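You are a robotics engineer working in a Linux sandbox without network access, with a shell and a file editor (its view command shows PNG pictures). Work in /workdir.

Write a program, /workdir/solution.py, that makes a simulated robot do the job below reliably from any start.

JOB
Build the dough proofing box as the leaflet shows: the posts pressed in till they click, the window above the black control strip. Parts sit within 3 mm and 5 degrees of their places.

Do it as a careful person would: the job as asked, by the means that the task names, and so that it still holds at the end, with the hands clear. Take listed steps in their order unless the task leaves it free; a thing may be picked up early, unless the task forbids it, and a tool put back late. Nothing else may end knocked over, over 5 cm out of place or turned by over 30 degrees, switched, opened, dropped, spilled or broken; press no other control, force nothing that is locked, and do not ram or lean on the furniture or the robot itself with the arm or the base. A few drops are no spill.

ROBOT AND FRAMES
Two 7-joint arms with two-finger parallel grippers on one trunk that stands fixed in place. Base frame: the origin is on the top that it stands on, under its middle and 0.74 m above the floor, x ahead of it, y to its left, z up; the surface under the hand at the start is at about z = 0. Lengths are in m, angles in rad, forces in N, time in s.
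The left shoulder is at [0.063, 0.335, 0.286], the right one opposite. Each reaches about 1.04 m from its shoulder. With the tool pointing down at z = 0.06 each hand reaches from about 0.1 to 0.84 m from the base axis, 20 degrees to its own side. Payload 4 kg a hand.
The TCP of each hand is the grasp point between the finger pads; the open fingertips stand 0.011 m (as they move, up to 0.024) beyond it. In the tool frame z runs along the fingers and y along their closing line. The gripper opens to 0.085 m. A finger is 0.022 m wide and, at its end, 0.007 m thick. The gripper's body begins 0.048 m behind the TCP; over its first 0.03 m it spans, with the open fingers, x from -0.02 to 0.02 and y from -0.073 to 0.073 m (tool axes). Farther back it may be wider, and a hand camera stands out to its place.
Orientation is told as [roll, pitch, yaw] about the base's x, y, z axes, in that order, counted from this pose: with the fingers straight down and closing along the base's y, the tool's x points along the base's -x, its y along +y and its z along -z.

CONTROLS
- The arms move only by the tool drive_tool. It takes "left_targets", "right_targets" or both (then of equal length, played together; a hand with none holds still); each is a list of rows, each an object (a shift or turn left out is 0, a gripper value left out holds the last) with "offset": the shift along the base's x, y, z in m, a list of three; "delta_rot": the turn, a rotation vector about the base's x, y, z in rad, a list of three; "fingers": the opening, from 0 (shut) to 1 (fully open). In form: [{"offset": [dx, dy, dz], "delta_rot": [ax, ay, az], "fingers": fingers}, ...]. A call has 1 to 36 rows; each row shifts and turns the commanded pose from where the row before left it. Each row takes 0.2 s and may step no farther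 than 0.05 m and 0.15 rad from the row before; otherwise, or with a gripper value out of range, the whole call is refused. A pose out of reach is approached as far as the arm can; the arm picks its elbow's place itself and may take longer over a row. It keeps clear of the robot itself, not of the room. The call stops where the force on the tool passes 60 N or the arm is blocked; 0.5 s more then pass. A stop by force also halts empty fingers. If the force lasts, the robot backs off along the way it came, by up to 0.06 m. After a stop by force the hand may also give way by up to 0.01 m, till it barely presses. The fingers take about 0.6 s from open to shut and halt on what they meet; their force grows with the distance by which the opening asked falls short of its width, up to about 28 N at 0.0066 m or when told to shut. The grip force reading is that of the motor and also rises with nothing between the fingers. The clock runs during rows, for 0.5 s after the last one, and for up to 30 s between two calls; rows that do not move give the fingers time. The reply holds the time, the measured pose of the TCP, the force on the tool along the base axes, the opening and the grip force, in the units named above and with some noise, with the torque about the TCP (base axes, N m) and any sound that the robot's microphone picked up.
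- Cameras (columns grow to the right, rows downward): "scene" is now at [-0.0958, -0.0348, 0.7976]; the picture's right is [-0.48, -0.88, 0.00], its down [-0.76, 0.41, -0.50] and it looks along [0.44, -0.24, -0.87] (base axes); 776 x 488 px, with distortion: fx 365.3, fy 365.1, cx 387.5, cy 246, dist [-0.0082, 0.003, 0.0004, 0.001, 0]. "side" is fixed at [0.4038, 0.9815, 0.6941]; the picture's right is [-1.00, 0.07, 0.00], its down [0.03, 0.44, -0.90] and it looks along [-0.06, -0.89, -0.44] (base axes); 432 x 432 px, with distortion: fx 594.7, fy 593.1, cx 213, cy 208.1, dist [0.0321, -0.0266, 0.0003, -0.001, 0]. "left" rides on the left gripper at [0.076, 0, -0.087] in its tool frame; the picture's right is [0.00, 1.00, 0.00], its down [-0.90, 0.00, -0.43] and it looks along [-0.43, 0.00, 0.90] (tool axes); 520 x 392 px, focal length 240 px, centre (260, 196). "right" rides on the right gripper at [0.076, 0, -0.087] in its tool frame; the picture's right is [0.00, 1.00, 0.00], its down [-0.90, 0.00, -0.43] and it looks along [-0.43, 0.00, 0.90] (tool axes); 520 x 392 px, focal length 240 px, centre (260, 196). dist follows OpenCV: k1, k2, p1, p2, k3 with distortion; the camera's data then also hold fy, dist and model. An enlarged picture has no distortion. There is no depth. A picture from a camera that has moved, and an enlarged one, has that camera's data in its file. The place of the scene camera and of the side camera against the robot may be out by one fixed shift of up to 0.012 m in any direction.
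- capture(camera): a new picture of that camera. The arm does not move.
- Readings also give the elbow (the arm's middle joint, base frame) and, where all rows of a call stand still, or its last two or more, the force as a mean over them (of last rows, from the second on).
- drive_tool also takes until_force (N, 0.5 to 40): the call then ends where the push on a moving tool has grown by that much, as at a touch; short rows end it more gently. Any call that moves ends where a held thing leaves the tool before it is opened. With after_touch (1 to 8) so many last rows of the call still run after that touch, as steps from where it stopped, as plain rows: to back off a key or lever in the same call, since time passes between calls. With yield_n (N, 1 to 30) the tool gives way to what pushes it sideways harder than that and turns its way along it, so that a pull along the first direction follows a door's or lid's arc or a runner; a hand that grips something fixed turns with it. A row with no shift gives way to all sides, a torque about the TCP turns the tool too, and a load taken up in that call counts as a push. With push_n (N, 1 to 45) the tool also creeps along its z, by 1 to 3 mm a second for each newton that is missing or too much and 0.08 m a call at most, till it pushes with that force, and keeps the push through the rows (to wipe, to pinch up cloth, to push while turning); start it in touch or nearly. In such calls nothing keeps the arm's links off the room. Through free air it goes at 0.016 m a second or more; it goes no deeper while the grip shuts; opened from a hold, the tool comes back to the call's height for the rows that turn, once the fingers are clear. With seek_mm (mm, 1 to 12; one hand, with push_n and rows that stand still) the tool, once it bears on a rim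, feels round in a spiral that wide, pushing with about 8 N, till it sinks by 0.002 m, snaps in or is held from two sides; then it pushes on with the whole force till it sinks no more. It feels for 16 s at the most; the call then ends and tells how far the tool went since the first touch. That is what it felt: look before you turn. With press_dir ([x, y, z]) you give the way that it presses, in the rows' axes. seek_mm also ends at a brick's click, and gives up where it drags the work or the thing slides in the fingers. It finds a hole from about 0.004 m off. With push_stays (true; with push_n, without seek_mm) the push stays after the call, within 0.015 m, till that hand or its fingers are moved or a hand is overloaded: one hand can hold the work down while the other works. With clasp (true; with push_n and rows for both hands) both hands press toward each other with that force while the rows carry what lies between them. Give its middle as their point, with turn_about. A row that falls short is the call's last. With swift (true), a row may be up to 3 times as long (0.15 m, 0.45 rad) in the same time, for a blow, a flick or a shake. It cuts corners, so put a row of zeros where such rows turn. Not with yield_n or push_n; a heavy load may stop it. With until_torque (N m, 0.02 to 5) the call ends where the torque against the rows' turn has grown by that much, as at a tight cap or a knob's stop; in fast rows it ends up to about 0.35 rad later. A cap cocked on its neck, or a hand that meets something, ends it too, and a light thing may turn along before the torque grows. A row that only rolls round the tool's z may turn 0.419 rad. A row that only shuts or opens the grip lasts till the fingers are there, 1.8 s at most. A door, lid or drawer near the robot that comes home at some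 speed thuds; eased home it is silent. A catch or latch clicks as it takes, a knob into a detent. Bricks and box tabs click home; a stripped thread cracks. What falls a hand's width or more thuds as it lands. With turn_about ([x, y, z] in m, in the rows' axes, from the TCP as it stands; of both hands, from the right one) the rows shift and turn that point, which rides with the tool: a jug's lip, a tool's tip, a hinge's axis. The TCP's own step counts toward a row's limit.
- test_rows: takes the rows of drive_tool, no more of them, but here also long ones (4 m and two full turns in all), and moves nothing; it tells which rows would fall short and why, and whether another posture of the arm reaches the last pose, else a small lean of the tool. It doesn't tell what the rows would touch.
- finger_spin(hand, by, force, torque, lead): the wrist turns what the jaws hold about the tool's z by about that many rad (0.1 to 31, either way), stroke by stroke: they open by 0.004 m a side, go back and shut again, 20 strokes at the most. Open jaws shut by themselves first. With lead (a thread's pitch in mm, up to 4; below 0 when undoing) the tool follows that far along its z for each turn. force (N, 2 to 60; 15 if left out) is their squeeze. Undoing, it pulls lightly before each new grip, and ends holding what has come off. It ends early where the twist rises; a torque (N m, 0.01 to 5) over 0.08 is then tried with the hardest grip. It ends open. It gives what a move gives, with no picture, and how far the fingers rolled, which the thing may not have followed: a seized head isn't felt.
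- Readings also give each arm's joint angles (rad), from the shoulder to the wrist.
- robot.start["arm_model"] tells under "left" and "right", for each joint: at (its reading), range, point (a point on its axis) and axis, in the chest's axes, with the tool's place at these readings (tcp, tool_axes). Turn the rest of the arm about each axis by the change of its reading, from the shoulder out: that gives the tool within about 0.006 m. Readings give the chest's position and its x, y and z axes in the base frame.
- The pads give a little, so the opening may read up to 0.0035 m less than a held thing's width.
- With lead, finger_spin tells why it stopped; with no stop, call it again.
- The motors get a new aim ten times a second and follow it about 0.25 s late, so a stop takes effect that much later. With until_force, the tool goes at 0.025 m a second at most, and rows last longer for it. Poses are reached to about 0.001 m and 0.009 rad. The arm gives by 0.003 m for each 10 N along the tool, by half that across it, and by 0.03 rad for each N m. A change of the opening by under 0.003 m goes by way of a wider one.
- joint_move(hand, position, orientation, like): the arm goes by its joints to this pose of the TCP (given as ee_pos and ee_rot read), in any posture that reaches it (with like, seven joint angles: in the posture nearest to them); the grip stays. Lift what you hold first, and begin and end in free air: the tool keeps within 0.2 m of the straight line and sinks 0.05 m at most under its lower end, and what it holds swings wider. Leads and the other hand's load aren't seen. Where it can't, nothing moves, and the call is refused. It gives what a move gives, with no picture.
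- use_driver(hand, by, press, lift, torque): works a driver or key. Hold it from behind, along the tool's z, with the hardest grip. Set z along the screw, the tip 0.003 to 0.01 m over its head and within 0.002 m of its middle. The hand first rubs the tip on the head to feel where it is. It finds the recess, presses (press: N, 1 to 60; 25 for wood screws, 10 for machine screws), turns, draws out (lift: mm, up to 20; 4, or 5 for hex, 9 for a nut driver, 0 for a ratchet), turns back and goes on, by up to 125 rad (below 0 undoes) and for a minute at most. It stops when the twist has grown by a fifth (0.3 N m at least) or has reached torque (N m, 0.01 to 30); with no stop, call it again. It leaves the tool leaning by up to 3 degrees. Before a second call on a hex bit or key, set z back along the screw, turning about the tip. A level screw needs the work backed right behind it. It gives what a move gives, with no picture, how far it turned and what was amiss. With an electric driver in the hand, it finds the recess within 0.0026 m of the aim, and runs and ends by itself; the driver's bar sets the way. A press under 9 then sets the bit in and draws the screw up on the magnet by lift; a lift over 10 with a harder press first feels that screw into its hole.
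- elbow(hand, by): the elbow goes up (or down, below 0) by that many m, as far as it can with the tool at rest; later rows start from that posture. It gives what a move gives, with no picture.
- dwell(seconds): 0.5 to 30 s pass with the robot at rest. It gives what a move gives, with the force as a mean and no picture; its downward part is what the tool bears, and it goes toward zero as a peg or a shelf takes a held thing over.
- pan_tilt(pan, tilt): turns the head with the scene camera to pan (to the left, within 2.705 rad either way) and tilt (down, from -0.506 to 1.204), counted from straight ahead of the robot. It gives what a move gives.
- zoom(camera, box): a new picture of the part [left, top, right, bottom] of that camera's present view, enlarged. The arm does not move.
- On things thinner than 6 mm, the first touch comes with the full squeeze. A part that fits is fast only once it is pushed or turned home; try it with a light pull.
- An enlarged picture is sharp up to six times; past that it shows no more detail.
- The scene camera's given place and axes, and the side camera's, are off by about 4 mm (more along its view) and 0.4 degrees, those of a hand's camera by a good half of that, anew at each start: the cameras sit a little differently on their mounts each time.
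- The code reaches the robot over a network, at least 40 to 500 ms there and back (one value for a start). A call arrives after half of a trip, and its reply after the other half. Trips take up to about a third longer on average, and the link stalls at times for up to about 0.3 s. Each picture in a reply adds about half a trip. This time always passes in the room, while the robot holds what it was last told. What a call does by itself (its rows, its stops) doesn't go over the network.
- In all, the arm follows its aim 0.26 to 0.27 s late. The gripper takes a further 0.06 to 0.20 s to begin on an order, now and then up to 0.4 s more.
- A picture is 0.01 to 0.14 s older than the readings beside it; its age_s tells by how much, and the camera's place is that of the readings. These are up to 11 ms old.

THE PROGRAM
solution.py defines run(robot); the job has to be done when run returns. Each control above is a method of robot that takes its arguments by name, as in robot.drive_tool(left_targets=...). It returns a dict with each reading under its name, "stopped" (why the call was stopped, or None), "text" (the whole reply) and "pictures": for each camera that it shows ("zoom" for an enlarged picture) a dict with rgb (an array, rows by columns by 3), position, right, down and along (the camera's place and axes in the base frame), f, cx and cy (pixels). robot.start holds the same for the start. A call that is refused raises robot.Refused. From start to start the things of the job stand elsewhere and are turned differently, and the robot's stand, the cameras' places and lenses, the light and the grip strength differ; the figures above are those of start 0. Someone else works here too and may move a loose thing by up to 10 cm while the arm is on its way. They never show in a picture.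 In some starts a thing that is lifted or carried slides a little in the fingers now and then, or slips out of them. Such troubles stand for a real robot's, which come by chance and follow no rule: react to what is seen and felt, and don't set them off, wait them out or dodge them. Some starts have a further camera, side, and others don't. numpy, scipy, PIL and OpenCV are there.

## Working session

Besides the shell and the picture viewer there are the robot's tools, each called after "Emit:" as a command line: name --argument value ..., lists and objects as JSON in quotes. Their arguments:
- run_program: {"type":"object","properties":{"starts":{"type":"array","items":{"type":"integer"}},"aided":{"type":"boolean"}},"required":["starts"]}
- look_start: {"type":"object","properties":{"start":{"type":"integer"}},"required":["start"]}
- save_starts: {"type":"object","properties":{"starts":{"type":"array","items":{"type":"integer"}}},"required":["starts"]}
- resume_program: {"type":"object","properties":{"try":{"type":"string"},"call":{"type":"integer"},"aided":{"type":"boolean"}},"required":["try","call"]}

Start 0 reads:
clock: 0.0
left_ee_pos: [0.5434, -0.003, 0.2888]
left_ee_rot: [0.0, 0.0, 0.002]
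left_wrist_force: [0.2, 0.4, 0.2]
left_torque: [0.03, 0.0, -0.01]
left_opening: 0.0852
left_grasp_force: 0.1
left_joint angles: [0.492, 0.723, -0.267, 0.883, 0.176, 1.553, 2.443]
left_elbow: [0.3072, 0.2033, 0.6011]
right_ee_pos: [0.4138, -0.5669, 0.3069]
right_ee_rot: [0.0, 0.0, 0.0]
right_wrist_force: [-0.4, 0.2, 0.1]
right_torque: [0.04, 0.0, 0.02]
right_opening: 0.0849
right_grasp_force: 0.0
right_joint angles: [-0.26, 0.298, 0.456, 1.529, -0.133, 1.346, -2.414]
right_elbow: [0.1822, -0.3662, 0.6858]
chest position: [0.0001, 0.0, 0.2859]
chest axes: [[1.0, 0.0004, 0.0], [-0.0004, 1.0, 0.0], [0.0, 0.0, 1.0]]
head pan, tilt: [-0.496, 1.051]
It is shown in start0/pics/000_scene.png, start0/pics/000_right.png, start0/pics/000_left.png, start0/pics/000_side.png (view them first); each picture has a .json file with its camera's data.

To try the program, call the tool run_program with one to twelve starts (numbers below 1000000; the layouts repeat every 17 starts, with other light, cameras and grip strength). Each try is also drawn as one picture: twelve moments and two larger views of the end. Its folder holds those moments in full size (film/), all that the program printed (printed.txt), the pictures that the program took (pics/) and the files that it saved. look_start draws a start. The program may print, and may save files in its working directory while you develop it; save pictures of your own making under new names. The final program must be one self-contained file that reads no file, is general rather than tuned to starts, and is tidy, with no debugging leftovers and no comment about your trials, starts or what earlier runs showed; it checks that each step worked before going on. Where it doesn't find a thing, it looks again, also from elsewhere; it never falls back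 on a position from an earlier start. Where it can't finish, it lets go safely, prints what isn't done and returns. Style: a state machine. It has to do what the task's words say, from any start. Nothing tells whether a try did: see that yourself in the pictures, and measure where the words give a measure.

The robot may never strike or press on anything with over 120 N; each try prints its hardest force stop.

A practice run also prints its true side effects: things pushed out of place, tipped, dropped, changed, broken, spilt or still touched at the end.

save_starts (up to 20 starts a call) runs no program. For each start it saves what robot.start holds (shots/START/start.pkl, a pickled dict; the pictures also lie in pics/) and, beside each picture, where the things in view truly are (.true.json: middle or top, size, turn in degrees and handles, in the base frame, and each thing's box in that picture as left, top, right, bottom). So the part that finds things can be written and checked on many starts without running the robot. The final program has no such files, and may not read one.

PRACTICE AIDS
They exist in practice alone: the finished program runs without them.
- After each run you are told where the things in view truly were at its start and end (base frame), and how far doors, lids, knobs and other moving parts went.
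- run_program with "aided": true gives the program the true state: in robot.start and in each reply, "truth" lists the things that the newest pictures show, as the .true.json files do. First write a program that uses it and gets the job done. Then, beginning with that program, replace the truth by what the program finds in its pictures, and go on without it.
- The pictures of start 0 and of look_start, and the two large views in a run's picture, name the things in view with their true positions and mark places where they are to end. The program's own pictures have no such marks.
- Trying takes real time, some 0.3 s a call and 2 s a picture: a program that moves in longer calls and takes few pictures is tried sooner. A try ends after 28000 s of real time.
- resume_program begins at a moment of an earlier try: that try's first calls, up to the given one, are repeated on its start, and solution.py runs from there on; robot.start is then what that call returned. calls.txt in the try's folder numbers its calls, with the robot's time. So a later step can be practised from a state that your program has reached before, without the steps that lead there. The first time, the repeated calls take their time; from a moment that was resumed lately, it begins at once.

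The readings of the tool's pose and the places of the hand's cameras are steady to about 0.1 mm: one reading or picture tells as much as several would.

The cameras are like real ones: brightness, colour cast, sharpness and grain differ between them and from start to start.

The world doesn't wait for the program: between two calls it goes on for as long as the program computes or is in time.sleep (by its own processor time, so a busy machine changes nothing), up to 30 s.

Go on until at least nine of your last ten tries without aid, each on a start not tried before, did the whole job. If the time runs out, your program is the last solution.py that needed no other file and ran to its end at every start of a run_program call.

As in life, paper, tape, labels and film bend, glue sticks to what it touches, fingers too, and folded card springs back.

```bash
cd /workdir; ls -laR . | head -50; cat start0/pics/*.json; nproc; free -g; python3 -c "import cv2, scipy, numpy; print(cv2.__version__, scipy.__version__, numpy.__version__)"
```

```text
.:
total 16
drwxr-xr-x  4 agent agent 4096 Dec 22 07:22 .
drwxr-xr-x 22 root  root  4096 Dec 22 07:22 ..
drwxr-xr-x  2 agent agent 4096 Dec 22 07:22 pics
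drwxr-xr-x  3 agent agent 4096 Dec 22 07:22 start0

./pics:
total 8
drwxr-xr-x 2 agent agent 4096 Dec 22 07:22 .
drwxr-xr-x 4 agent agent 4096 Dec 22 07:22 ..

./start0:
total 12
drwxr-xr-x 3 agent agent 4096 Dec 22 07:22 .
drwxr-xr-x 4 agent agent 4096 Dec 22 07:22 ..
drwxr-xr-x 2 agent agent 4096 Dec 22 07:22 pics

./start0/pics:
total 1288
drwxr-xr-x 2 agent agent   4096 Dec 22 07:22 .
drwxr-xr-x 3 agent agent   4096 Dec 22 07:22 ..
-rw-r--r-- 1 agent agent    197 Jan  1  1970 000_left.json
-rw-r--r-- 1 agent agent 259586 Jan  1  1970 000_left.png
-rw-r--r-- 1 agent agent    195 Jan  1  1970 000_right.json
-rw-r--r-- 1 agent agent 248544 Jan  1  1970 000_right.png
-rw-r--r-- 1 agent agent    276 Jan  1  1970 000_scene.json
-rw-r--r-- 1 agent agent 518751 Jan  1  1970 000_scene.png
-rw-r--r-- 1 agent agent    276 Jan  1  1970 000_side.json
-rw-r--r-- 1 agent agent 259497 Jan  1  1970 000_side.png
{"position": [0.4686, -0.0031, 0.3744], "right": [-0.0001, 1.0, 0.0006], "down": [0.9026, -0.0001, 0.4304], "along": [0.4304, 0.0005, -0.9026], "f": 240.3, "cx": 260.0, "cy": 196.0, "age_s": 0.037}{"position": [0.3379, -0.5673, 0.3941], "right": [-0.0005, 1.0, 0.0003], "down": [0.9026, 0.0004, 0.4304], "along": [0.4304, 0.0004, -0.9026], "f": 240.3, "cx": 260.0, "cy": 196.0, "age_s": 0.04}{"position": [-0.0958, -0.0348, 0.7976], "right": [-0.4756, -0.8797, 0.0], "down": [-0.7636, 0.4128, -0.4966], "along": [0.4368, -0.2362, -0.868], "f": 365.3, "cx": 387.5, "cy": 246.0, "fy": 365.1, "dist": [-0.0082, 0.003, 0.0004, 0.001, 0], "model": "radial", "age_s": 0.045}{"position": [0.4038, 0.9815, 0.6941], "right": [-0.9978, 0.0666, 0.0], "down": [0.0296, 0.4439, -0.8956], "along": [-0.0597, -0.8936, -0.4449], "f": 594.7, "cx": 213.0, "cy": 208.1, "fy": 593.1, "dist": [0.0321, -0.0266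, 0.0003, -0.001, 0], "model": "radial", "age_s": 0.046}2
               total        used        free      shared  buff/cache   available
Mem:               3           0           3           0           0           3
Swap:              0           0           0
4.12.0 1.16.1 2.3.5
```

View /workdir/start0/pics/000_scene.png

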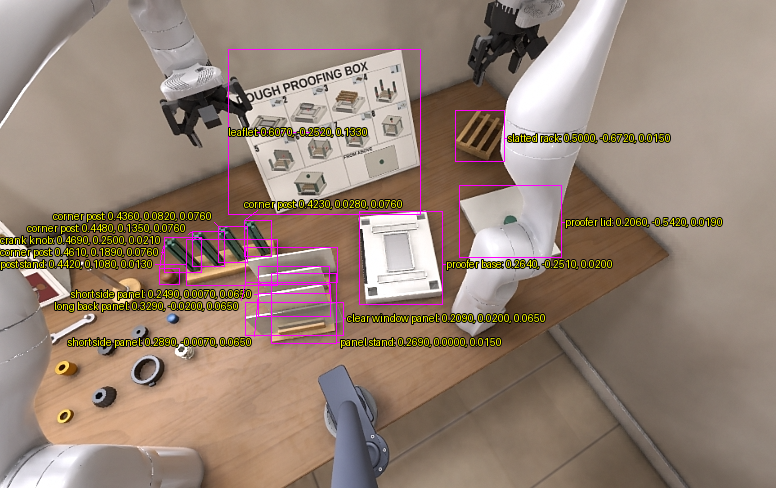

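View /workdir/start0/pics/000_right.png

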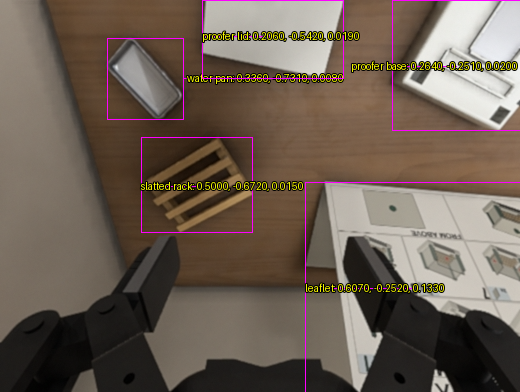

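View /workdir/start0/pics/000_left.png

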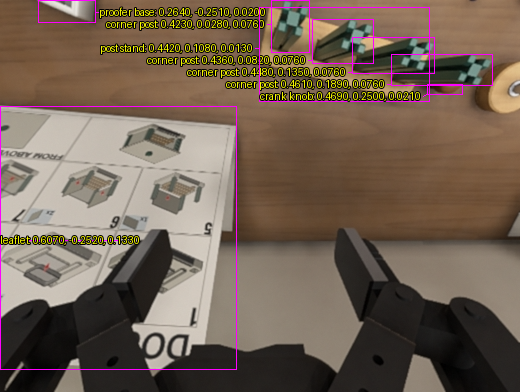

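View /workdir/start0/pics/000_side.png

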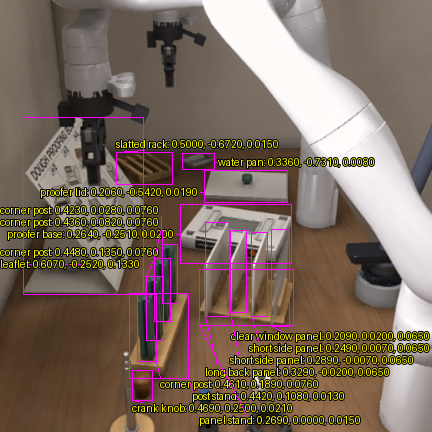

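Emit:
save_starts --starts '[0,1,2,3,4,5,6,7,8,9,10,11,12,13,14,15,16]'

```text
shots/0: start.pkl, pics/000_scene.true.json, pics/000_right.true.json, pics/000_left.true.json, pics/000_side.true.json
shots/1: start.pkl, pics/000_scene.true.json, pics/000_right.true.json, pics/000_left.true.json, pics/000_side.true.json
shots/2: start.pkl, pics/000_scene.true.json, pics/000_right.true.json, pics/000_left.true.json, pics/000_side.true.json
shots/3: start.pkl, pics/000_scene.true.json, pics/000_right.true.json, pics/000_left.true.json, pics/000_side.true.json
shots/4: start.pkl, pics/000_scene.true.json, pics/000_right.true.json, pics/000_left.true.json, pics/000_side.true.json
shots/5: start.pkl, pics/000_scene.true.json, pics/000_right.true.json, pics/000_left.true.json, pics/000_side.true.json
shots/6: start.pkl, pics/000_scene.true.json, pics/000_right.true.json, pics/000_left.true.json, pics/000_side.true.json
shots/7: start.pkl, pics/000_scene.true.json, pics/000_right.true.json, pics/000_left.true.json, pics/000_side.true.json
shots/8: start.pkl, pics/000_scene.true.json, pics/000_right.true.json, pics/000_left.true.json, pics/000_side.true.json
shots/9: start.pkl, pics/000_scene.true.json, pics/000_right.true.json, pics/000_left.true.json, pics/000_side.true.json
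shots/10: start.pkl, pics/000_scene.true.json, pics/000_right.true.json, pics/000_left.true.json, pics/000_side.true.json
shots/11: start.pkl, pics/000_scene.true.json, pics/000_right.true.json, pics/000_left.true.json, pics/000_side.true.json
shots/12: start.pkl, pics/000_scene.true.json, pics/000_right.true.json, pics/000_left.true.json, pics/000_side.true.json
shots/13: start.pkl, pics/000_scene.true.json, pics/000_right.true.json, pics/000_left.true.json, pics/000_side.true.json
shots/14: start.pkl, pics/000_scene.true.json, pics/000_right.true.json, pics/000_left.true.json, pics/000_side.true.json
shots/15: start.pkl, pics/000_scene.true.json, pics/000_right.true.json, pics/000_left.true.json, pics/000_side.true.json
shots/16: start.pkl, pics/000_scene.true.json, pics/000_right.true.json, pics/000_left.true.json, pics/000_side.true.json
```

```bash
cd /workdir; ls shots/0 shots/0/pics; cat shots/0/pics/000_scene.true.json; python3 -c "
import pickle,pprint
d=pickle.load(open('shots/0/start.pkl','rb'))
for k,v in d.items():
    if k=='pictures':
        for c,p in v.items(): print(c,{a:(b if a!='rgb' else b.shape) for a,b in p.items()})
    else: print(k,':',v)
"
```

```text
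shots/0:
pics
start.pkl

shots/0/pics:
000_left.json
000_left.png
000_left.true.json
000_right.json
000_right.png
000_right.true.json
000_scene.json
000_scene.png
000_scene.true.json
000_side.json
000_side.png
000_side.true.json
{"time_s": 0.0, "things": [{"name": "proofer base", "centre": [0.264, -0.251, 0.02], "size": [0.224, 0.174, 0.039], "yaw": 158.0, "tilt": 0, "foot_top_z": [0.0, 0.039], "box": [359, 211, 442, 304]}, {"name": "water pan", "centre": [0.336, -0.731, 0.008], "size": [0.095, 0.056, 0.016], "yaw": -141.0, "tilt": 0, "foot_top_z": [0.0, 0.016]}, {"name": "slatted rack", "centre": [0.5, -0.672, 0.015], "size": [0.152, 0.106, 0.03], "yaw": 120.0, "tilt": 0, "foot_top_z": [0.0, 0.03], "box": [455, 110, 504, 161]}, {"name": "proofer lid", "centre": [0.206, -0.542, 0.019], "size": [0.223, 0.173, 0.038], "yaw": 170.0, "tilt": 0, "foot_top_z": [0.0, 0.038], "box": [459, 185, 561, 257]}, {"name": "clear window panel", "centre": [0.209, 0.02, 0.065], "size": [0.179, 0.004, 0.114], "yaw": -108.0, "tilt": 0, "foot_top_z": [0.008, 0.122], "box": [245, 302, 343, 335]}, {"name": "short side panel", "centre": [0.249, 0.007, 0.065], "size": [0.129, 0.004, 0.114], "yaw": -108.0, "tilt": 0, "foot_top_z": [0.008, 0.122], "box": [258, 284, 330, 316]}, {"name": "short side panel", "centre": [0.289, -0.007, 0.065], "size": [0.129, 0.004, 0.114], "yaw": -108.0, "tilt": 0, "foot_top_z": [0.008, 0.122], "box": [258, 266, 329, 293]}, {"name": "long back panel", "centre": [0.329, -0.02, 0.065], "size": [0.179, 0.004, 0.114], "yaw": -108.0, "tilt": 0, "foot_top_z": [0.008, 0.122], "box": [245, 247, 337, 282]}, {"name": "corner post", "centre": [0.461, 0.189, 0.076], "size": [0.02, 0.02, 0.135], "yaw": -103.0, "tilt": 0, "foot_top_z": [0.008, 0.143], "box": [164, 237, 201, 272]}, {"name":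 "corner post", "centre": [0.448, 0.135, 0.076], "size": [0.02, 0.02, 0.135], "yaw": -103.0, "tilt": 0, "foot_top_z": [0.008, 0.143], "box": [192, 231, 224, 266]}, {"name": "corner post", "centre": [0.436, 0.082, 0.076], "size": [0.02, 0.02, 0.135], "yaw": -103.0, "tilt": 0, "foot_top_z": [0.008, 0.143], "box": [218, 226, 247, 262]}, {"name": "corner post", "centre": [0.423, 0.028, 0.076], "size": [0.02, 0.02, 0.135], "yaw": -103.0, "tilt": 0, "foot_top_z": [0.008, 0.143], "box": [244, 220, 271, 256]}, {"name": "post stand", "centre": [0.442, 0.108, 0.013], "size": [0.21, 0.06, 0.026], "yaw": -103.0, "tilt": 0, "foot_top_z": [0.0, 0.026], "box": [186, 239, 277, 285]}, {"name": "leaflet", "centre": [0.607, -0.252, 0.133], "size": [0.42, 0.193, 0.265], "yaw": -95.0, "tilt": 0, "foot_top_z": [0.0, 0.265], "box": [228, 49, 420, 214]}, {"name": "crank knob", "centre": [0.469, 0.25, 0.021], "size": [0.032, 0.032, 0.041], "yaw": 90.0, "tilt": 0, "foot_top_z": [0.0, 0.041], "box": [159, 268, 179, 284]}, {"name": "panel stand", "centre": [0.269, 0.0, 0.015], "size": [0.14, 0.164, 0.03], "yaw": -108.0, "tilt": 0, "foot_top_z": [0.0, 0.03], "box": [271, 273, 336, 343]}]}stopped : None
text : clock: 0.0
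left_ee_pos: [0.5434, -0.003, 0.2888]
left_ee_rot: [0.0, 0.0, 0.002]
left_wrist_force: [0.2, 0.4, 0.2]
left_torque: [0.03, 0.0, -0.01]
left_opening: 0.0852
left_grasp_force: 0.1
left_joint angles: [0.492, 0.723, -0.267, 0.883, 0.176, 1.553, 2.443]
left_elbow: [0.3072, 0.2033, 0.6011]
right_ee_pos: [0.4138, -0.5669, 0.3069]
right_ee_rot: [0.0, 0.0, 0.0]
right_wrist_force: [-0.4, 0.2, 0.1]
right_torque: [0.04, 0.0, 0.02]
right_opening: 0.0849
right_grasp_force: 0.0
right_joint angles: [-0.26, 0.298, 0.456, 1.529, -0.133, 1.346, -2.414]
right_elbow: [0.1822, -0.3662, 0.6858]
chest position: [0.0001, 0.0, 0.2859]
chest axes: [[1.0, 0.0004, 0.0], [-0.0004, 1.0, 0.0], [0.0, 0.0, 1.0]]
head pan, tilt: [-0.496, 1.051]
clock : 0.0
left_ee_pos : [0.5434, -0.003, 0.2888]
left_ee_rot : [0.0, 0.0, 0.002]
left_wrist_force : [0.2, 0.4, 0.2]
left_torque : [0.03, 0.0, -0.01]
left_opening : 0.0852
left_grasp_force : 0.1
left_joint angles : [0.492, 0.723, -0.267, 0.883, 0.176, 1.553, 2.443]
left_elbow : [0.3072, 0.2033, 0.6011]
right_ee_pos : [0.4138, -0.5669, 0.3069]
right_ee_rot : [0.0, 0.0, 0.0]
right_wrist_force : [-0.4, 0.2, 0.1]
right_torque : [0.04, 0.0, 0.02]
right_opening : 0.0849
right_grasp_force : 0.0
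right_joint angles : [-0.26, 0.298, 0.456, 1.529, -0.133, 1.346, -2.414]
right_elbow : [0.1822, -0.3662, 0.6858]
chest position : [0.0001, 0.0, 0.2859]
chest axes : [[1.0, 0.0004, 0.0], [-0.0004, 1.0, 0.0], [0.0, 0.0, 1.0]]
head pan, tilt : [-0.496, 1.051]
scene {'position': array([-0.0958, -0.0348,  0.7976]), 'right': array([-0.4756, -0.8797,  0.    ]), 'down': array([-0.7636,  0.4128, -0.4966]), 'along': array([ 0.4368, -0.2362, -0.868 ]), 'f': 365.3, 'cx': 387.5, 'cy': 246.0, 'fy': 365.1, 'dist': array([-0.0082,  0.003 ,  0.0004,  0.001 ,  0.    ]), 'model': 'radial', 'age_s': 0.045, 'rgb': (488, 776, 3)}
right {'position': array([ 0.3379, -0.5673,  0.3941]), 'right': array([-5.e-04,  1.e+00,  3.e-04]), 'down': array([9.026e-01, 4.000e-04, 4.304e-01]), 'along': array([ 4.304e-01,  4.000e-04, -9.026e-01]), 'f': 240.3, 'cx': 260.0, 'cy': 196.0, 'age_s': 0.04, 'rgb': (392, 520, 3)}
left {'position': array([ 0.4686, -0.0031,  0.3744]), 'right': array([-1.e-04,  1.e+00,  6.e-04]), 'down': array([ 9.026e-01, -1.000e-04,  4.304e-01]), 'along': array([ 4.304e-01,  5.000e-04, -9.026e-01]), 'f': 240.3, 'cx': 260.0, 'cy': 196.0, 'age_s': 0.037, 'rgb': (392, 520, 3)}
side {'position': array([0.4038, 0.9815, 0.6941]), 'right': array([-0.9978,  0.0666,  0.    ]), 'down': array([ 0.0296,  0.4439, -0.8956]), 'along': array([-0.0597, -0.8936, -0.4449]), 'f': 594.7, 'cx': 213.0, 'cy': 208.1, 'fy': 593.1, 'dist': array([ 0.0321, -0.0266,  0.0003, -0.001 ,  0.    ]), 'model': 'radial', 'age_s': 0.046, 'rgb': (432, 432, 3)}
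arm_model : {'left': {'at': [0.49253, 0.72309, -0.26738, 0.88261, 0.17575, 1.55404, 2.44294], 'range': [[-3.05433, 3.05433], [-2.19911, 2.19911], [-3.05433, 3.05433], [0.03491, 2.53073], [-3.05433, 3.05433], [-2.04204, 2.04204], [-3.05433, 3.05433]], 'point': [[0.06, 0.33, -0.1283], [0.0625, 0.3347, 0.0], [0.1882, 0.2745, 0.1578], [0.3068, 0.2039, 0.3166], [0.4625, 0.0651, 0.3143], [0.5435, -0.0031, 0.3125], [0.5434, -0.0032, 0.1451]], 'axis': [[0.0, 0.0, -1.0], [0.4729, 0.8811, 0.0], [0.583, -0.3129, 0.7498], [0.6306, 0.7562, -0.1748], [0.766, -0.6426, -0.0167], [0.6427, 0.7661, 0.0], [0.0001, -0.0001, -1.0]], 'slides': [False, False, False, False, False, False, False], 'tcp': [0.5434, -0.0032, 0.003], 'tool_axes': [[-1.0, -0.0005, -0.0001], [-0.0005, 1.0, -0.0001], [0.0001, -0.0001, -1.0]]}, 'right': {'at': [-0.26058, 0.29793, 0.45483, 1.52821, -0.13282, 1.34582, -2.41362], 'range': [[-3.05433, 3.05433], [-2.19911, 2.19911], [-3.05433, 3.05433], [0.03491, 2.53073], [-3.05433, 3.05433], [-2.04204, 2.04204], [-3.05433, 3.05433]], 'point': [[0.06, -0.33, -0.1283], [0.0586, -0.3352, 0.0], [0.1167, -0.3573, 0.2011], [0.1804, -0.3683, 0.4014], [0.3362, -0.4986, 0.3542], [0.4134, -0.5672, 0.3306], [0.4136, -0.567, 0.1631]], 'axis': [[0.0, 0.0, 1.0], [0.2576, 0.9662, 0.0], [-0.2837, 0.0756, -0.9559], [0.6371, 0.7599, -0.129], [-0.7281, 0.6483, 0.2229], [0.665, 0.7468, 0.0001], [-0.0002, 0.0, 1.0]], 'slides': [False, False, False, False, False, False, False], 'tcp': [0.4136, -0.567, 0.0211], 'tool_axes': [[-1.0, -0.0004, -0.0002], [-0.0004, 1.0, 0.0], [0.0002, 0.0, -1.0]]}}
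```

```bash
cd /workdir; mkdir -p tmp; cat > tmp/mont.py <<'E'
import pickle,numpy as np,cv2,json
ims=[]
for s in range(17):
    d=pickle.load(open(f'shots/{s}/start.pkl','rb'))
    im=d['pictures']['scene']['rgb'][:,:,::-1].copy()
    cv2.putText(im,str(s),(5,25),0,1,(0,0,255),2)
    ims.append(im)
    print(s,d['pictures'].keys(),d['left_ee_pos'],d['right_ee_pos'],d['head pan, tilt'],d['chest position'],d['pictures']['scene']['position'], d['pictures']['scene']['f'], d['pictures']['left']['f'])
ims.append(np.zeros_like(ims[0]))
for k in range(3):
    a=ims[k*6:k*6+6]
    cv2.imwrite(f'tmp/m{k}.png',np.vstack([np.hstack(a[i:i+2]) for i in (0,2,4)]))
for s in range(17):
    print('--',s)
    T={}
    for c in ['scene','left','right','side']:
        try: t=json.load(open(f'shots/{s}/pics/000_{c}.true.json'))
        except: continue
        for x in t['things']:
            T[(x['name'],tuple(x['centre']))]=x
    for k,x in T.items(): print('  ',x['name'],x['centre'],x['size'],x['yaw'],x['tilt'], {a:b for a,b in x.items() if a not in('name','centre','size','yaw','tilt','foot_top_z','box')} or '')
E
python3 tmp/mont.py
```

```text
0 dict_keys(['scene', 'right', 'left', 'side']) [0.5434, -0.003, 0.2888] [0.4138, -0.5669, 0.3069] [-0.496, 1.051] [0.0001, 0.0, 0.2859] [-0.0958 -0.0348  0.7976] 365.3 240.3
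1 dict_keys(['scene', 'right', 'left', 'side']) [0.489, 0.2372, 0.2665] [0.4253, -0.175, 0.278] [-0.166, 1.122] [-0.0002, -0.0002, 0.2858] [-0.0936 -0.0111  0.7927] 361.0 240.3
2 dict_keys(['scene', 'right', 'left', 'side']) [0.4237, 0.6531, 0.2694] [0.3762, 0.0002, 0.2491] [0.073, 1.107] [0.0001, -0.0, 0.2857] [-0.0916  0.0051  0.7936] 327.9 240.3
3 dict_keys(['scene', 'right', 'left', 'side']) [0.4272, 0.3365, 0.3455] [0.3745, -0.0366, 0.3061] [-0.054, 1.051] [-0.0002, 0.0001, 0.2858] [-0.0871 -0.0041  0.7977] 296.8 240.3
4 dict_keys(['scene', 'right', 'left', 'side']) [0.5399, -0.0613, 0.3383] [0.3942, -0.5133, 0.3007] [-0.565, 1.054] [0.0, -0.0001, 0.2857] [-0.0986 -0.039   0.7973] 321.1 240.3
5 dict_keys(['scene', 'right', 'left', 'side']) [0.5128, 0.3611, 0.2909] [0.4466, -0.1093, 0.2703] [-0.049, 1.004] [-0.0001, 0.0001, 0.2856] [-0.0836 -0.0038  0.8011] 350.1 240.3
6 dict_keys(['scene', 'right', 'left', 'side']) [0.4216, 0.3432, 0.3321] [0.3693, -0.0706, 0.3336] [0.038, 1.091] [0.0, -0.0001, 0.2858] [-0.0902  0.0027  0.7948] 307.1 240.3
7 dict_keys(['scene', 'right', 'left', 'side']) [0.3955, 0.4187, 0.2968] [0.3717, -0.0571, 0.3263] [0.047, 1.169] [-0.0002, 0.0001, 0.2858] [-0.0968  0.003   0.7895] 411.6 240.3
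8 dict_keys(['scene', 'right', 'left', 'side']) [0.4745, 0.2647, 0.3101] [0.4259, -0.1737, 0.3332] [-0.07, 1.105] [-0.0001, -0.0001, 0.2859] [-0.0915 -0.0048  0.7937] 352.3 240.3
9 dict_keys(['scene', 'right', 'left', 'side']) [0.5395, -0.0634, 0.2849] [0.4206, -0.4649, 0.3522] [-0.264, 1.082] [0.0001, 0.0001, 0.2858] [-0.0919 -0.0183  0.7954] 409.3 240.3
10 dict_keys(['scene', 'right', 'left', 'side']) [0.541, -0.0503, 0.2946] [0.4925, -0.5194, 0.2552] [-0.918, 1.134] [0.0, -0.0, 0.2858] [-0.1197 -0.0527  0.7918] 317.5 240.3
11 dict_keys(['scene', 'right', 'left', 'side']) [0.5403, -0.0581, 0.3426] [0.4073, -0.6142, 0.2801] [-0.295, 1.011] [0.0001, 0.0001, 0.2858] [-0.0872 -0.0222  0.8007] 393.0 240.3
12 dict_keys(['scene', 'right', 'left', 'side']) [0.5406, -0.0558, 0.3283] [0.3909, -0.5156, 0.3549] [-0.651, 0.984] [0.0, -0.0001, 0.2858] [-0.0981 -0.0473  0.8026] 393.5 240.3
13 dict_keys(['scene', 'right', 'left', 'side']) [0.4285, 0.1668, 0.2676] [0.4337, -0.1531, 0.3019] [-0.157, 1.025] [-0.0, -0.0, 0.286] [-0.0859 -0.0118  0.7997] 318.4 240.3
14 dict_keys(['scene', 'right', 'left', 'side']) [0.4566, 0.5983, 0.2722] [0.3761, 0.0091, 0.3207] [0.094, 1.168] [0.0001, 0.0001, 0.2858] [-0.0969  0.0059  0.7897] 403.7 240.3
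15 dict_keys(['scene', 'right', 'left', 'side']) [0.4438, 0.1195, 0.2906] [0.3715, -0.2712, 0.3552] [-0.222, 1.0] [0.0002, -0.0, 0.2857] [-0.0851 -0.0169  0.8015] 375.1 240.3
16 dict_keys(['scene', 'right', 'left', 'side']) [0.5388, -0.0717, 0.287] [0.483, -0.535, 0.2904] [-0.344, 1.054] [-0.0, 0.0, 0.2857] [-0.0915 -0.0246  0.7974] 307.1 240.3
-- 0
   proofer base [0.264, -0.251, 0.02] [0.224, 0.174, 0.039] 158.0 0 
   water pan [0.336, -0.731, 0.008] [0.095, 0.056, 0.016] -141.0 0 
   slatted rack [0.5, -0.672, 0.015] [0.152, 0.106, 0.03] 120.0 0 
   proofer lid [0.206, -0.542, 0.019] [0.223, 0.173, 0.038] 170.0 0 
   clear window panel [0.209, 0.02, 0.065] [0.179, 0.004, 0.114] -108.0 0 
   short side panel [0.249, 0.007, 0.065] [0.129, 0.004, 0.114] -108.0 0 
   short side panel [0.289, -0.007, 0.065] [0.129, 0.004, 0.114] -108.0 0 
   long back panel [0.329, -0.02, 0.065] [0.179, 0.004, 0.114] -108.0 0 
   corner post [0.461, 0.189, 0.076] [0.02, 0.02, 0.135] -103.0 0 
   corner post [0.448, 0.135, 0.076] [0.02, 0.02, 0.135] -103.0 0 
   corner post [0.436, 0.082, 0.076] [0.02, 0.02, 0.135] -103.0 0 
   corner post [0.423, 0.028, 0.076] [0.02, 0.02, 0.135] -103.0 0 
   post stand [0.442, 0.108, 0.013] [0.21, 0.06, 0.026] -103.0 0 
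   leaflet [0.607, -0.252, 0.133] [0.42, 0.193, 0.265] -95.0 0 
   crank knob [0.469, 0.25, 0.021] [0.032, 0.032, 0.041] 90.0 0 
   panel stand [0.269, 0.0, 0.015] [0.14, 0.164, 0.03] -108.0 0 
-- 1
   proofer base [0.314, -0.047, 0.02] [0.224, 0.174, 0.039] 127.0 0 
   water pan [0.313, -0.541, 0.008] [0.095, 0.056, 0.016] -102.0 0 
   slatted rack [0.553, -0.348, 0.015] [0.152, 0.106, 0.03] -136.0 0 
   proofer lid [0.27, -0.321, 0.019] [0.223, 0.173, 0.038] 7.0 0 
   clear window panel [0.205, 0.246, 0.065] [0.179, 0.004, 0.114] -90.0 0 
   short side panel [0.247, 0.246, 0.065] [0.129, 0.004, 0.114] -90.0 0 
   short side panel [0.289, 0.246, 0.065] [0.129, 0.004, 0.114] -90.0 0 
   long back panel [0.331, 0.245, 0.065] [0.179, 0.004, 0.114] -90.0 0 
   corner post [0.428, 0.32, 0.076] [0.02, 0.02, 0.135] -75.0 0 
   corner post [0.442, 0.267, 0.076] [0.02, 0.02, 0.135] -75.0 0 
   corner post [0.456, 0.213, 0.076] [0.02, 0.02, 0.135] -75.0 0 
   corner post [0.471, 0.16, 0.076] [0.02, 0.02, 0.135] -75.0 0 
   post stand [0.449, 0.24, 0.013] [0.21, 0.06, 0.026] -75.0 0 
   crank knob [0.469, 0.45, 0.021] [0.032, 0.032, 0.041] 90.0 0 
   leaflet [0.644, -0.007, 0.133] [0.42, 0.193, 0.265] -92.0 0 
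   panel stand [0.268, 0.246, 0.015] [0.14, 0.164, 0.03] -90.0 0 
-- 2
   proofer base [0.276, 0.222, 0.02] [0.224, 0.174, 0.039] -179.0 0 
   water pan [0.3, -0.319, 0.008] [0.095, 0.056, 0.016] -3.0 0 
   slatted rack [0.459, -0.149, 0.015] [0.152, 0.106, 0.03] -171.0 0 
   proofer lid [0.216, -0.081, 0.019] [0.223, 0.173, 0.038] -137.0 0 
   clear window panel [0.275, 0.416, 0.065] [0.179, 0.004, 0.114] -81.0 0 
   short side panel [0.316, 0.422, 0.065] [0.129, 0.004, 0.114] -81.0 0 
   short side panel [0.358, 0.428, 0.065] [0.129, 0.004, 0.114] -81.0 0 
   long back panel [0.4, 0.434, 0.065] [0.179, 0.004, 0.114] -81.0 0 
   corner post [0.495, 0.488, 0.076] [0.02, 0.02, 0.135] -89.0 0 
   corner post [0.497, 0.433, 0.076] [0.02, 0.02, 0.135] -89.0 0 
   corner post [0.498, 0.378, 0.076] [0.02, 0.02, 0.135] -89.0 0 
   corner post [0.499, 0.323, 0.076] [0.02, 0.02, 0.135] -89.0 0 
   spindle [0.479, 0.745, 0.085] [0.02, 0.02, 0.158] -90.0 0 
   crank knob [0.469, 0.65, 0.021] [0.032, 0.032, 0.041] 90.0 0 
   spindle cap [0.369, 0.67, 0.009] [0.02, 0.02, 0.018] 90.0 0 
   spindle stand [0.479, 0.745, 0.013] [0.064, 0.064, 0.026] 90.0 0 
-- 3
   proofer base [0.313, 0.024, 0.02] [0.224, 0.174, 0.039] 8.0 0 
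   water pan [0.317, -0.481, 0.008] [0.095, 0.056, 0.016] 78.0 0 
   slatted rack [0.568, -0.347, 0.015] [0.152, 0.106, 0.03] 171.0 0 
   proofer lid [0.29, -0.262, 0.019] [0.223, 0.173, 0.038] 33.0 0 
   clear window panel [0.277, 0.265, 0.065] [0.179, 0.004, 0.114] -73.0 0 
   short side panel [0.317, 0.277, 0.065] [0.129, 0.004, 0.114] -73.0 0 
   short side panel [0.358, 0.289, 0.065] [0.129, 0.004, 0.114] -73.0 0 
   long back panel [0.398, 0.301, 0.065] [0.179, 0.004, 0.114] -73.0 0 
   corner post [0.491, 0.387, 0.076] [0.02, 0.02, 0.135] -92.0 0 
   corner post [0.489, 0.332, 0.076] [0.02, 0.02, 0.135] -92.0 0 
   corner post [0.488, 0.277, 0.076] [0.02, 0.02, 0.135] -92.0 0 
   corner post [0.486, 0.222, 0.076] [0.02, 0.02, 0.135] -92.0 0 
   leaflet [0.628, -0.034, 0.133] [0.42, 0.193, 0.265] -92.0 0 
   post stand [0.488, 0.305, 0.013] [0.21, 0.06, 0.026] -92.0 0 
   spindle [0.479, 0.545, 0.085] [0.02, 0.02, 0.158] -90.0 0 
   crank knob [0.469, 0.45, 0.021] [0.032, 0.032, 0.041] 90.0 0 
-- 4
   proofer base [0.278, -0.353, 0.02] [0.224, 0.174, 0.039] -113.0 0 
   water pan [0.314, -0.913, 0.008] [0.095, 0.056, 0.016] -104.0 0 
   slatted rack [0.373, -0.648, 0.015] [0.152, 0.106, 0.03] -157.0 0 
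   proofer lid [0.09, -0.632, 0.019] [0.223, 0.173, 0.038] -18.0 0 
   clear window panel [0.11, -0.113, 0.065] [0.179, 0.004, 0.114] -82.0 0 
   short side panel [0.152, -0.107, 0.065] [0.129, 0.004, 0.114] -82.0 0 
   short side panel [0.193, -0.102, 0.065] [0.129, 0.004, 0.114] -82.0 0 
   long back panel [0.235, -0.096, 0.065] [0.179, 0.004, 0.114] -82.0 0 
   corner post [0.341, 0.036, 0.076] [0.02, 0.02, 0.135] -81.0 0 
   corner post [0.349, -0.018, 0.076] [0.02, 0.02, 0.135] -81.0 0 
   corner post [0.358, -0.073, 0.076] [0.02, 0.02, 0.135] -81.0 0 
   corner post [0.366, -0.127, 0.076] [0.02, 0.02, 0.135] -81.0 0 
   leaflet [0.567, -0.321, 0.133] [0.42, 0.193, 0.265] -81.0 0 
   crank knob [0.419, 0.1, 0.021] [0.032, 0.032, 0.041] 90.0 0 
   post stand [0.354, -0.046, 0.013] [0.21, 0.06, 0.026] -81.0 0 
   spindle [0.429, 0.195, 0.085] [0.02, 0.02, 0.158] -90.0 0 
-- 5
   proofer base [0.358, -0.016, 0.02] [0.224, 0.174, 0.039] -118.0 0 
   water pan [0.37, -0.513, 0.008] [0.095, 0.056, 0.016] -78.0 0 
   slatted rack [0.617, -0.327, 0.015] [0.152, 0.106, 0.03] -155.0 0 
   proofer lid [0.335, -0.316, 0.019] [0.223, 0.173, 0.038] 16.0 0 
   clear window panel [0.287, 0.286, 0.065] [0.179, 0.004, 0.114] -90.0 0 
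   short side panel [0.329, 0.285, 0.065] [0.129, 0.004, 0.114] -90.0 0 
   short side panel [0.371, 0.285, 0.065] [0.129, 0.004, 0.114] -90.0 0 
   long back panel [0.413, 0.285, 0.065] [0.179, 0.004, 0.114] -90.0 0 
   corner post [0.491, 0.389, 0.076] [0.02, 0.02, 0.135] -94.0 0 
   corner post [0.487, 0.335, 0.076] [0.02, 0.02, 0.135] -94.0 0 
   corner post [0.483, 0.28, 0.076] [0.02, 0.02, 0.135] -94.0 0 
   corner post [0.479, 0.225, 0.076] [0.02, 0.02, 0.135] -94.0 0 
   spindle [0.479, 0.545, 0.085] [0.02, 0.02, 0.158] -90.0 0 
   leaflet [0.642, -0.012, 0.133] [0.42, 0.193, 0.265] -90.0 0 
   post stand [0.485, 0.307, 0.013] [0.21, 0.06, 0.026] -94.0 0 
   crank knob [0.469, 0.45, 0.021] [0.032, 0.032, 0.041] 90.0 0 
-- 6
   proofer base [0.233, 0.0, 0.02] [0.224, 0.174, 0.039] 180.0 0 
   water pan [0.271, -0.477, 0.008] [0.095, 0.056, 0.016] -63.0 0 
   slatted rack [0.441, -0.384, 0.015] [0.152, 0.106, 0.03] 85.0 0 
   proofer lid [0.253, -0.29, 0.019] [0.223, 0.173, 0.038] -92.0 0 
   clear window panel [0.199, 0.279, 0.065] [0.179, 0.004, 0.114] -51.0 0 
   short side panel [0.232, 0.305, 0.065] [0.129, 0.004, 0.114] -51.0 0 
   short side panel [0.265, 0.332, 0.065] [0.129, 0.004, 0.114] -51.0 0 
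   long back panel [0.297, 0.358, 0.065] [0.179, 0.004, 0.114] -51.0 0 
   corner post [0.431, 0.371, 0.076] [0.02, 0.02, 0.135] -92.0 0 
   corner post [0.429, 0.316, 0.076] [0.02, 0.02, 0.135] -92.0 0 
   corner post [0.427, 0.261, 0.076] [0.02, 0.02, 0.135] -92.0 0 
   corner post [0.424, 0.206, 0.076] [0.02, 0.02, 0.135] -92.0 0 
   post stand [0.428, 0.288, 0.013] [0.21, 0.06, 0.026] -92.0 0 
   leaflet [0.593, -0.045, 0.133] [0.42, 0.193, 0.265] -90.0 0 
   crank knob [0.419, 0.5, 0.021] [0.032, 0.032, 0.041] 90.0 0 
   spindle [0.429, 0.595, 0.085] [0.02, 0.02, 0.158] -90.0 0 
-- 7
   proofer base [0.241, 0.046, 0.02] [0.224, 0.174, 0.039] -27.0 0 
   water pan [0.272, -0.383, 0.008] [0.095, 0.056, 0.016] 11.0 0 
   slatted rack [0.573, -0.339, 0.015] [0.152, 0.106, 0.03] 168.0 0 
   proofer lid [0.248, -0.224, 0.019] [0.223, 0.173, 0.038] 172.0 0 
   clear window panel [0.237, 0.337, 0.065] [0.179, 0.004, 0.114] -121.0 0 
   short side panel [0.273, 0.315, 0.065] [0.129, 0.004, 0.114] -121.0 0 
   short side panel [0.309, 0.294, 0.065] [0.129, 0.004, 0.114] -121.0 0 
   long back panel [0.345, 0.272, 0.065] [0.179, 0.004, 0.114] -121.0 0 
   corner post [0.519, 0.423, 0.076] [0.02, 0.02, 0.135] -89.0 0 
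   corner post [0.52, 0.368, 0.076] [0.02, 0.02, 0.135] -89.0 0 
   corner post [0.52, 0.313, 0.076] [0.02, 0.02, 0.135] -89.0 0 
   corner post [0.521, 0.258, 0.076] [0.02, 0.02, 0.135] -89.0 0 
   spindle [0.479, 0.595, 0.085] [0.02, 0.02, 0.158] -90.0 0 
   crank knob [0.469, 0.5, 0.021] [0.032, 0.032, 0.041] 90.0 0 
   spindle cap [0.369, 0.52, 0.009] [0.02, 0.02, 0.018] 90.0 0 
   feed worm [0.279, 0.51, 0.016] [0.027, 0.027, 0.031] -90.0 0 
-- 8
   proofer base [0.222, -0.029, 0.02] [0.224, 0.174, 0.039] -8.0 0 
   water pan [0.305, -0.565, 0.008] [0.095, 0.056, 0.016] -7.0 0 
   slatted rack [0.561, -0.342, 0.015] [0.152, 0.106, 0.03] 146.0 0 
   proofer lid [0.272, -0.334, 0.019] [0.223, 0.173, 0.038] -168.0 0 
   clear window panel [0.213, 0.288, 0.065] [0.179, 0.004, 0.114] -123.0 0 
   short side panel [0.248, 0.264, 0.065] [0.129, 0.004, 0.114] -123.0 0 
   short side panel [0.283, 0.241, 0.065] [0.129, 0.004, 0.114] -123.0 0 
   long back panel [0.318, 0.218, 0.065] [0.179, 0.004, 0.114] -123.0 0 
   corner post [0.451, 0.305, 0.076] [0.02, 0.02, 0.135] -95.0 0 
   corner post [0.445, 0.25, 0.076] [0.02, 0.02, 0.135] -95.0 0 
   corner post [0.44, 0.195, 0.076] [0.02, 0.02, 0.135] -95.0 0 
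   corner post [0.435, 0.141, 0.076] [0.02, 0.02, 0.135] -95.0 0 
   post stand [0.443, 0.223, 0.013] [0.21, 0.06, 0.026] -95.0 0 
   crank knob [0.469, 0.45, 0.021] [0.032, 0.032, 0.041] 90.0 0 
   spindle [0.479, 0.545, 0.085] [0.02, 0.02, 0.158] -90.0 0 
   leaflet [0.627, 0.019, 0.133] [0.42, 0.193, 0.265] -90.0 0 
-- 9
   proofer base [0.382, -0.241, 0.02] [0.224, 0.174, 0.039] -88.0 0 
   water pan [0.411, -0.71, 0.008] [0.095, 0.056, 0.016] -6.0 0 
   slatted rack [0.491, -0.558, 0.015] [0.152, 0.106, 0.03] 2.0 0 
   proofer lid [0.218, -0.542, 0.019] [0.223, 0.173, 0.038] 1.0 0 
   clear window panel [0.245, 0.082, 0.065] [0.179, 0.004, 0.114] -89.0 0 
   short side panel [0.287, 0.082, 0.065] [0.129, 0.004, 0.114] -89.0 0 
   short side panel [0.329, 0.083, 0.065] [0.129, 0.004, 0.114] -89.0 0 
   long back panel [0.371, 0.083, 0.065] [0.179, 0.004, 0.114] -89.0 0 
   corner post [0.475, 0.186, 0.076] [0.02, 0.02, 0.135] -93.0 0 
   corner post [0.472, 0.131, 0.076] [0.02, 0.02, 0.135] -93.0 0 
   corner post [0.468, 0.076, 0.076] [0.02, 0.02, 0.135] -93.0 0 
   corner post [0.465, 0.021, 0.076] [0.02, 0.02, 0.135] -93.0 0 
   leaflet [0.631, -0.203, 0.133] [0.42, 0.193, 0.265] -90.0 0 
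   post stand [0.47, 0.103, 0.013] [0.21, 0.06, 0.026] -93.0 0 
   panel stand [0.308, 0.082, 0.015] [0.14, 0.164, 0.03] -89.0 0 
   crank knob [0.469, 0.25, 0.021] [0.032, 0.032, 0.041] 90.0 0 
-- 10
   proofer base [0.341, -0.348, 0.02] [0.224, 0.174, 0.039] 16.0 0 
   water pan [0.336, -0.829, 0.008] [0.095, 0.056, 0.016] 162.0 0 
   slatted rack [0.567, -0.703, 0.015] [0.152, 0.106, 0.03] -1.0 0 
   proofer lid [0.162, -0.643, 0.019] [0.223, 0.173, 0.038] 158.0 0 
   clear window panel [0.179, -0.062, 0.065] [0.179, 0.004, 0.114] -103.0 0 
   short side panel [0.219, -0.071, 0.065] [0.129, 0.004, 0.114] -103.0 0 
   short side panel [0.26, -0.081, 0.065] [0.129, 0.004, 0.114] -103.0 0 
   long back panel [0.301, -0.09, 0.065] [0.179, 0.004, 0.114] -103.0 0 
   corner post [0.412, 0.029, 0.076] [0.02, 0.02, 0.135] -74.0 0 
   corner post [0.427, -0.024, 0.076] [0.02, 0.02, 0.135] -74.0 0 
   corner post [0.442, -0.077, 0.076] [0.02, 0.02, 0.135] -74.0 0 
   corner post [0.457, -0.13, 0.076] [0.02, 0.02, 0.135] -74.0 0 
   leaflet [0.612, -0.216, 0.133] [0.42, 0.193, 0.265] -89.0 0 
   post stand [0.434, -0.051, 0.013] [0.21, 0.06, 0.026] -74.0 0 
   crank knob [0.469, 0.15, 0.021] [0.032, 0.032, 0.041] 90.0 0 
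   spindle [0.479, 0.245, 0.085] [0.02, 0.02, 0.158] -90.0 0 
-- 11
   proofer base [0.277, -0.245, 0.02] [0.224, 0.174, 0.039] -152.0 0 
   water pan [0.264, -0.709, 0.008] [0.095, 0.056, 0.016] 34.0 0 
   slatted rack [0.571, -0.626, 0.015] [0.152, 0.106, 0.03] -111.0 0 
   proofer lid [0.217, -0.505, 0.019] [0.223, 0.173, 0.038] -178.0 0 
   clear window panel [0.258, 0.096, 0.065] [0.179, 0.004, 0.114] -121.0 0 
   short side panel [0.294, 0.075, 0.065] [0.129, 0.004, 0.114] -121.0 0 
   short side panel [0.33, 0.053, 0.065] [0.129, 0.004, 0.114] -121.0 0 
   long back panel [0.366, 0.032, 0.065] [0.179, 0.004, 0.114] -121.0 0 
   corner post [0.484, 0.106, 0.076] [0.02, 0.02, 0.135] -86.0 0 
   corner post [0.488, 0.051, 0.076] [0.02, 0.02, 0.135] -86.0 0 
   corner post [0.492, -0.004, 0.076] [0.02, 0.02, 0.135] -86.0 0 
   corner post [0.496, -0.059, 0.076] [0.02, 0.02, 0.135] -86.0 0 
   leaflet [0.653, -0.219, 0.133] [0.42, 0.193, 0.265] -90.0 0 
   post stand [0.49, 0.024, 0.013] [0.21, 0.06, 0.026] -86.0 0 
   panel stand [0.312, 0.064, 0.015] [0.14, 0.164, 0.03] -121.0 0 
   crank knob [0.469, 0.25, 0.021] [0.032, 0.032, 0.041] 90.0 0 
-- 12
   proofer base [0.231, -0.518, 0.02] [0.224, 0.174, 0.039] 142.0 0 
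   water pan [0.312, -1.044, 0.008] [0.095, 0.056, 0.016] -88.0 0 
   slatted rack [0.557, -0.856, 0.015] [0.152, 0.106, 0.03] -78.0 0 
   proofer lid [0.24, -0.823, 0.019] [0.223, 0.173, 0.038] -161.0 0 
   clear window panel [0.21, -0.216, 0.065] [0.179, 0.004, 0.114] -107.0 0 
   short side panel [0.25, -0.228, 0.065] [0.129, 0.004, 0.114] -107.0 0 
   short side panel [0.29, -0.241, 0.065] [0.129, 0.004, 0.114] -107.0 0 
   long back panel [0.331, -0.253, 0.065] [0.179, 0.004, 0.114] -107.0 0 
   corner post [0.461, -0.198, 0.076] [0.02, 0.02, 0.135] -89.0 0 
   corner post [0.461, -0.253, 0.076] [0.02, 0.02, 0.135] -89.0 0 
   corner post [0.462, -0.308, 0.076] [0.02, 0.02, 0.135] -89.0 0 
   corner post [0.463, -0.363, 0.076] [0.02, 0.02, 0.135] -89.0 0 
   spindle [0.479, 0.045, 0.085] [0.02, 0.02, 0.158] -90.0 0 
   crank knob [0.469, -0.05, 0.021] [0.032, 0.032, 0.041] 90.0 0 
   spindle stand [0.479, 0.045, 0.013] [0.064, 0.064, 0.026] 90.0 0 
   leaflet [0.632, -0.531, 0.133] [0.42, 0.193, 0.265] -94.0 0 
-- 13
   proofer base [0.41, -0.054, 0.02] [0.224, 0.174, 0.039] 176.0 0 
   water pan [0.18, -0.542, 0.008] [0.095, 0.056, 0.016] 115.0 0 
   slatted rack [0.567, -0.409, 0.015] [0.152, 0.106, 0.03] -92.0 0 
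   proofer lid [0.287, -0.32, 0.019] [0.223, 0.173, 0.038] -164.0 0 
   clear window panel [0.192, 0.223, 0.065] [0.179, 0.004, 0.114] -96.0 0 
   short side panel [0.234, 0.219, 0.065] [0.129, 0.004, 0.114] -96.0 0 
   short side panel [0.275, 0.215, 0.065] [0.129, 0.004, 0.114] -96.0 0 
   long back panel [0.317, 0.21, 0.065] [0.179, 0.004, 0.114] -96.0 0 
   corner post [0.438, 0.324, 0.076] [0.02, 0.02, 0.135] -95.0 0 
   corner post [0.433, 0.27, 0.076] [0.02, 0.02, 0.135] -95.0 0 
   corner post [0.428, 0.215, 0.076] [0.02, 0.02, 0.135] -95.0 0 
   corner post [0.423, 0.16, 0.076] [0.02, 0.02, 0.135] -95.0 0 
   post stand [0.431, 0.242, 0.013] [0.21, 0.06, 0.026] -95.0 0 
   leaflet [0.647, -0.059, 0.133] [0.42, 0.193, 0.265] -90.0 0 
   panel stand [0.255, 0.217, 0.015] [0.14, 0.164, 0.03] -96.0 0 
   crank knob [0.469, 0.45, 0.021] [0.032, 0.032, 0.041] 90.0 0 
-- 14
   proofer base [0.235, 0.097, 0.02] [0.224, 0.174, 0.039] 123.0 0 
   water pan [0.349, -0.356, 0.008] [0.095, 0.056, 0.016] -12.0 0 
   slatted rack [0.456, -0.229, 0.015] [0.152, 0.106, 0.03] 9.0 0 
   proofer lid [0.117, -0.166, 0.019] [0.223, 0.173, 0.038] 174.0 0 
   clear window panel [0.209, 0.403, 0.065] [0.179, 0.004, 0.114] -80.0 0 
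   short side panel [0.25, 0.411, 0.065] [0.129, 0.004, 0.114] -80.0 0 
   short side panel [0.291, 0.418, 0.065] [0.129, 0.004, 0.114] -80.0 0 
   long back panel [0.333, 0.425, 0.065] [0.179, 0.004, 0.114] -80.0 0 
   corner post [0.443, 0.52, 0.076] [0.02, 0.02, 0.135] -100.0 0 
   corner post [0.433, 0.466, 0.076] [0.02, 0.02, 0.135] -100.0 0 
   corner post [0.424, 0.412, 0.076] [0.02, 0.02, 0.135] -100.0 0 
   corner post [0.414, 0.357, 0.076] [0.02, 0.02, 0.135] -100.0 0 
   spindle [0.429, 0.695, 0.085] [0.02, 0.02, 0.158] -90.0 0 
   crank knob [0.419, 0.6, 0.021] [0.032, 0.032, 0.041] 90.0 0 
   spindle stand [0.429, 0.695, 0.013] [0.064, 0.064, 0.026] 90.0 0 
   spindle cap [0.319, 0.62, 0.009] [0.02, 0.02, 0.018] 90.0 0 
-- 15
   proofer base [0.347, -0.111, 0.02] [0.224, 0.174, 0.039] -72.0 0 
   water pan [0.322, -0.561, 0.008] [0.095, 0.056, 0.016] 47.0 0 
   slatted rack [0.583, -0.502, 0.015] [0.152, 0.106, 0.03] 5.0 0 
   proofer lid [0.26, -0.392, 0.019] [0.223, 0.173, 0.038] -4.0 0 
   clear window panel [0.269, 0.129, 0.065] [0.179, 0.004, 0.114] -59.0 0 
   short side panel [0.304, 0.151, 0.065] [0.129, 0.004, 0.114] -59.0 0 
   short side panel [0.34, 0.173, 0.065] [0.129, 0.004, 0.114] -59.0 0 
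   long back panel [0.376, 0.194, 0.065] [0.179, 0.004, 0.114] -59.0 0 
   corner post [0.496, 0.251, 0.076] [0.02, 0.02, 0.135] -97.0 0 
   corner post [0.49, 0.196, 0.076] [0.02, 0.02, 0.135] -97.0 0 
   corner post [0.483, 0.142, 0.076] [0.02, 0.02, 0.135] -97.0 0 
   corner post [0.477, 0.087, 0.076] [0.02, 0.02, 0.135] -97.0 0 
   post stand [0.486, 0.169, 0.013] [0.21, 0.06, 0.026] -97.0 0 
   panel stand [0.322, 0.162, 0.015] [0.14, 0.164, 0.03] -59.0 0 
   crank knob [0.469, 0.35, 0.021] [0.032, 0.032, 0.041] 90.0 0 
   spindle cap [0.369, 0.37, 0.009] [0.02, 0.02, 0.018] 90.0 0 
-- 16
   proofer base [0.292, -0.201, 0.02] [0.224, 0.174, 0.039] 106.0 0 
   water pan [0.462, -0.436, 0.008] [0.095, 0.056, 0.016] -138.0 0 
   slatted rack [0.502, -0.622, 0.015] [0.152, 0.106, 0.03] -124.0 0 
   proofer lid [0.231, -0.515, 0.019] [0.223, 0.173, 0.038] 150.0 0 
   clear window panel [0.169, 0.063, 0.065] [0.179, 0.004, 0.114] -88.0 0 
   short side panel [0.211, 0.064, 0.065] [0.129, 0.004, 0.114] -88.0 0 
   short side panel [0.253, 0.066, 0.065] [0.129, 0.004, 0.114] -88.0 0 
   long back panel [0.295, 0.067, 0.065] [0.179, 0.004, 0.114] -88.0 0 
   corner post [0.42, 0.162, 0.076] [0.02, 0.02, 0.135] -83.0 0 
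   corner post [0.426, 0.108, 0.076] [0.02, 0.02, 0.135] -83.0 0 
   corner post [0.432, 0.053, 0.076] [0.02, 0.02, 0.135] -83.0 0 
   corner post [0.439, -0.002, 0.076] [0.02, 0.02, 0.135] -83.0 0 
   leaflet [0.635, -0.143, 0.133] [0.42, 0.193, 0.265] -95.0 0 
   post stand [0.429, 0.08, 0.013] [0.21, 0.06, 0.026] -83.0 0 
   crank knob [0.469, 0.25, 0.021] [0.032, 0.032, 0.041] 90.0 0 
   panel stand [0.232, 0.065, 0.015] [0.14, 0.164, 0.03] -88.0 0 
```

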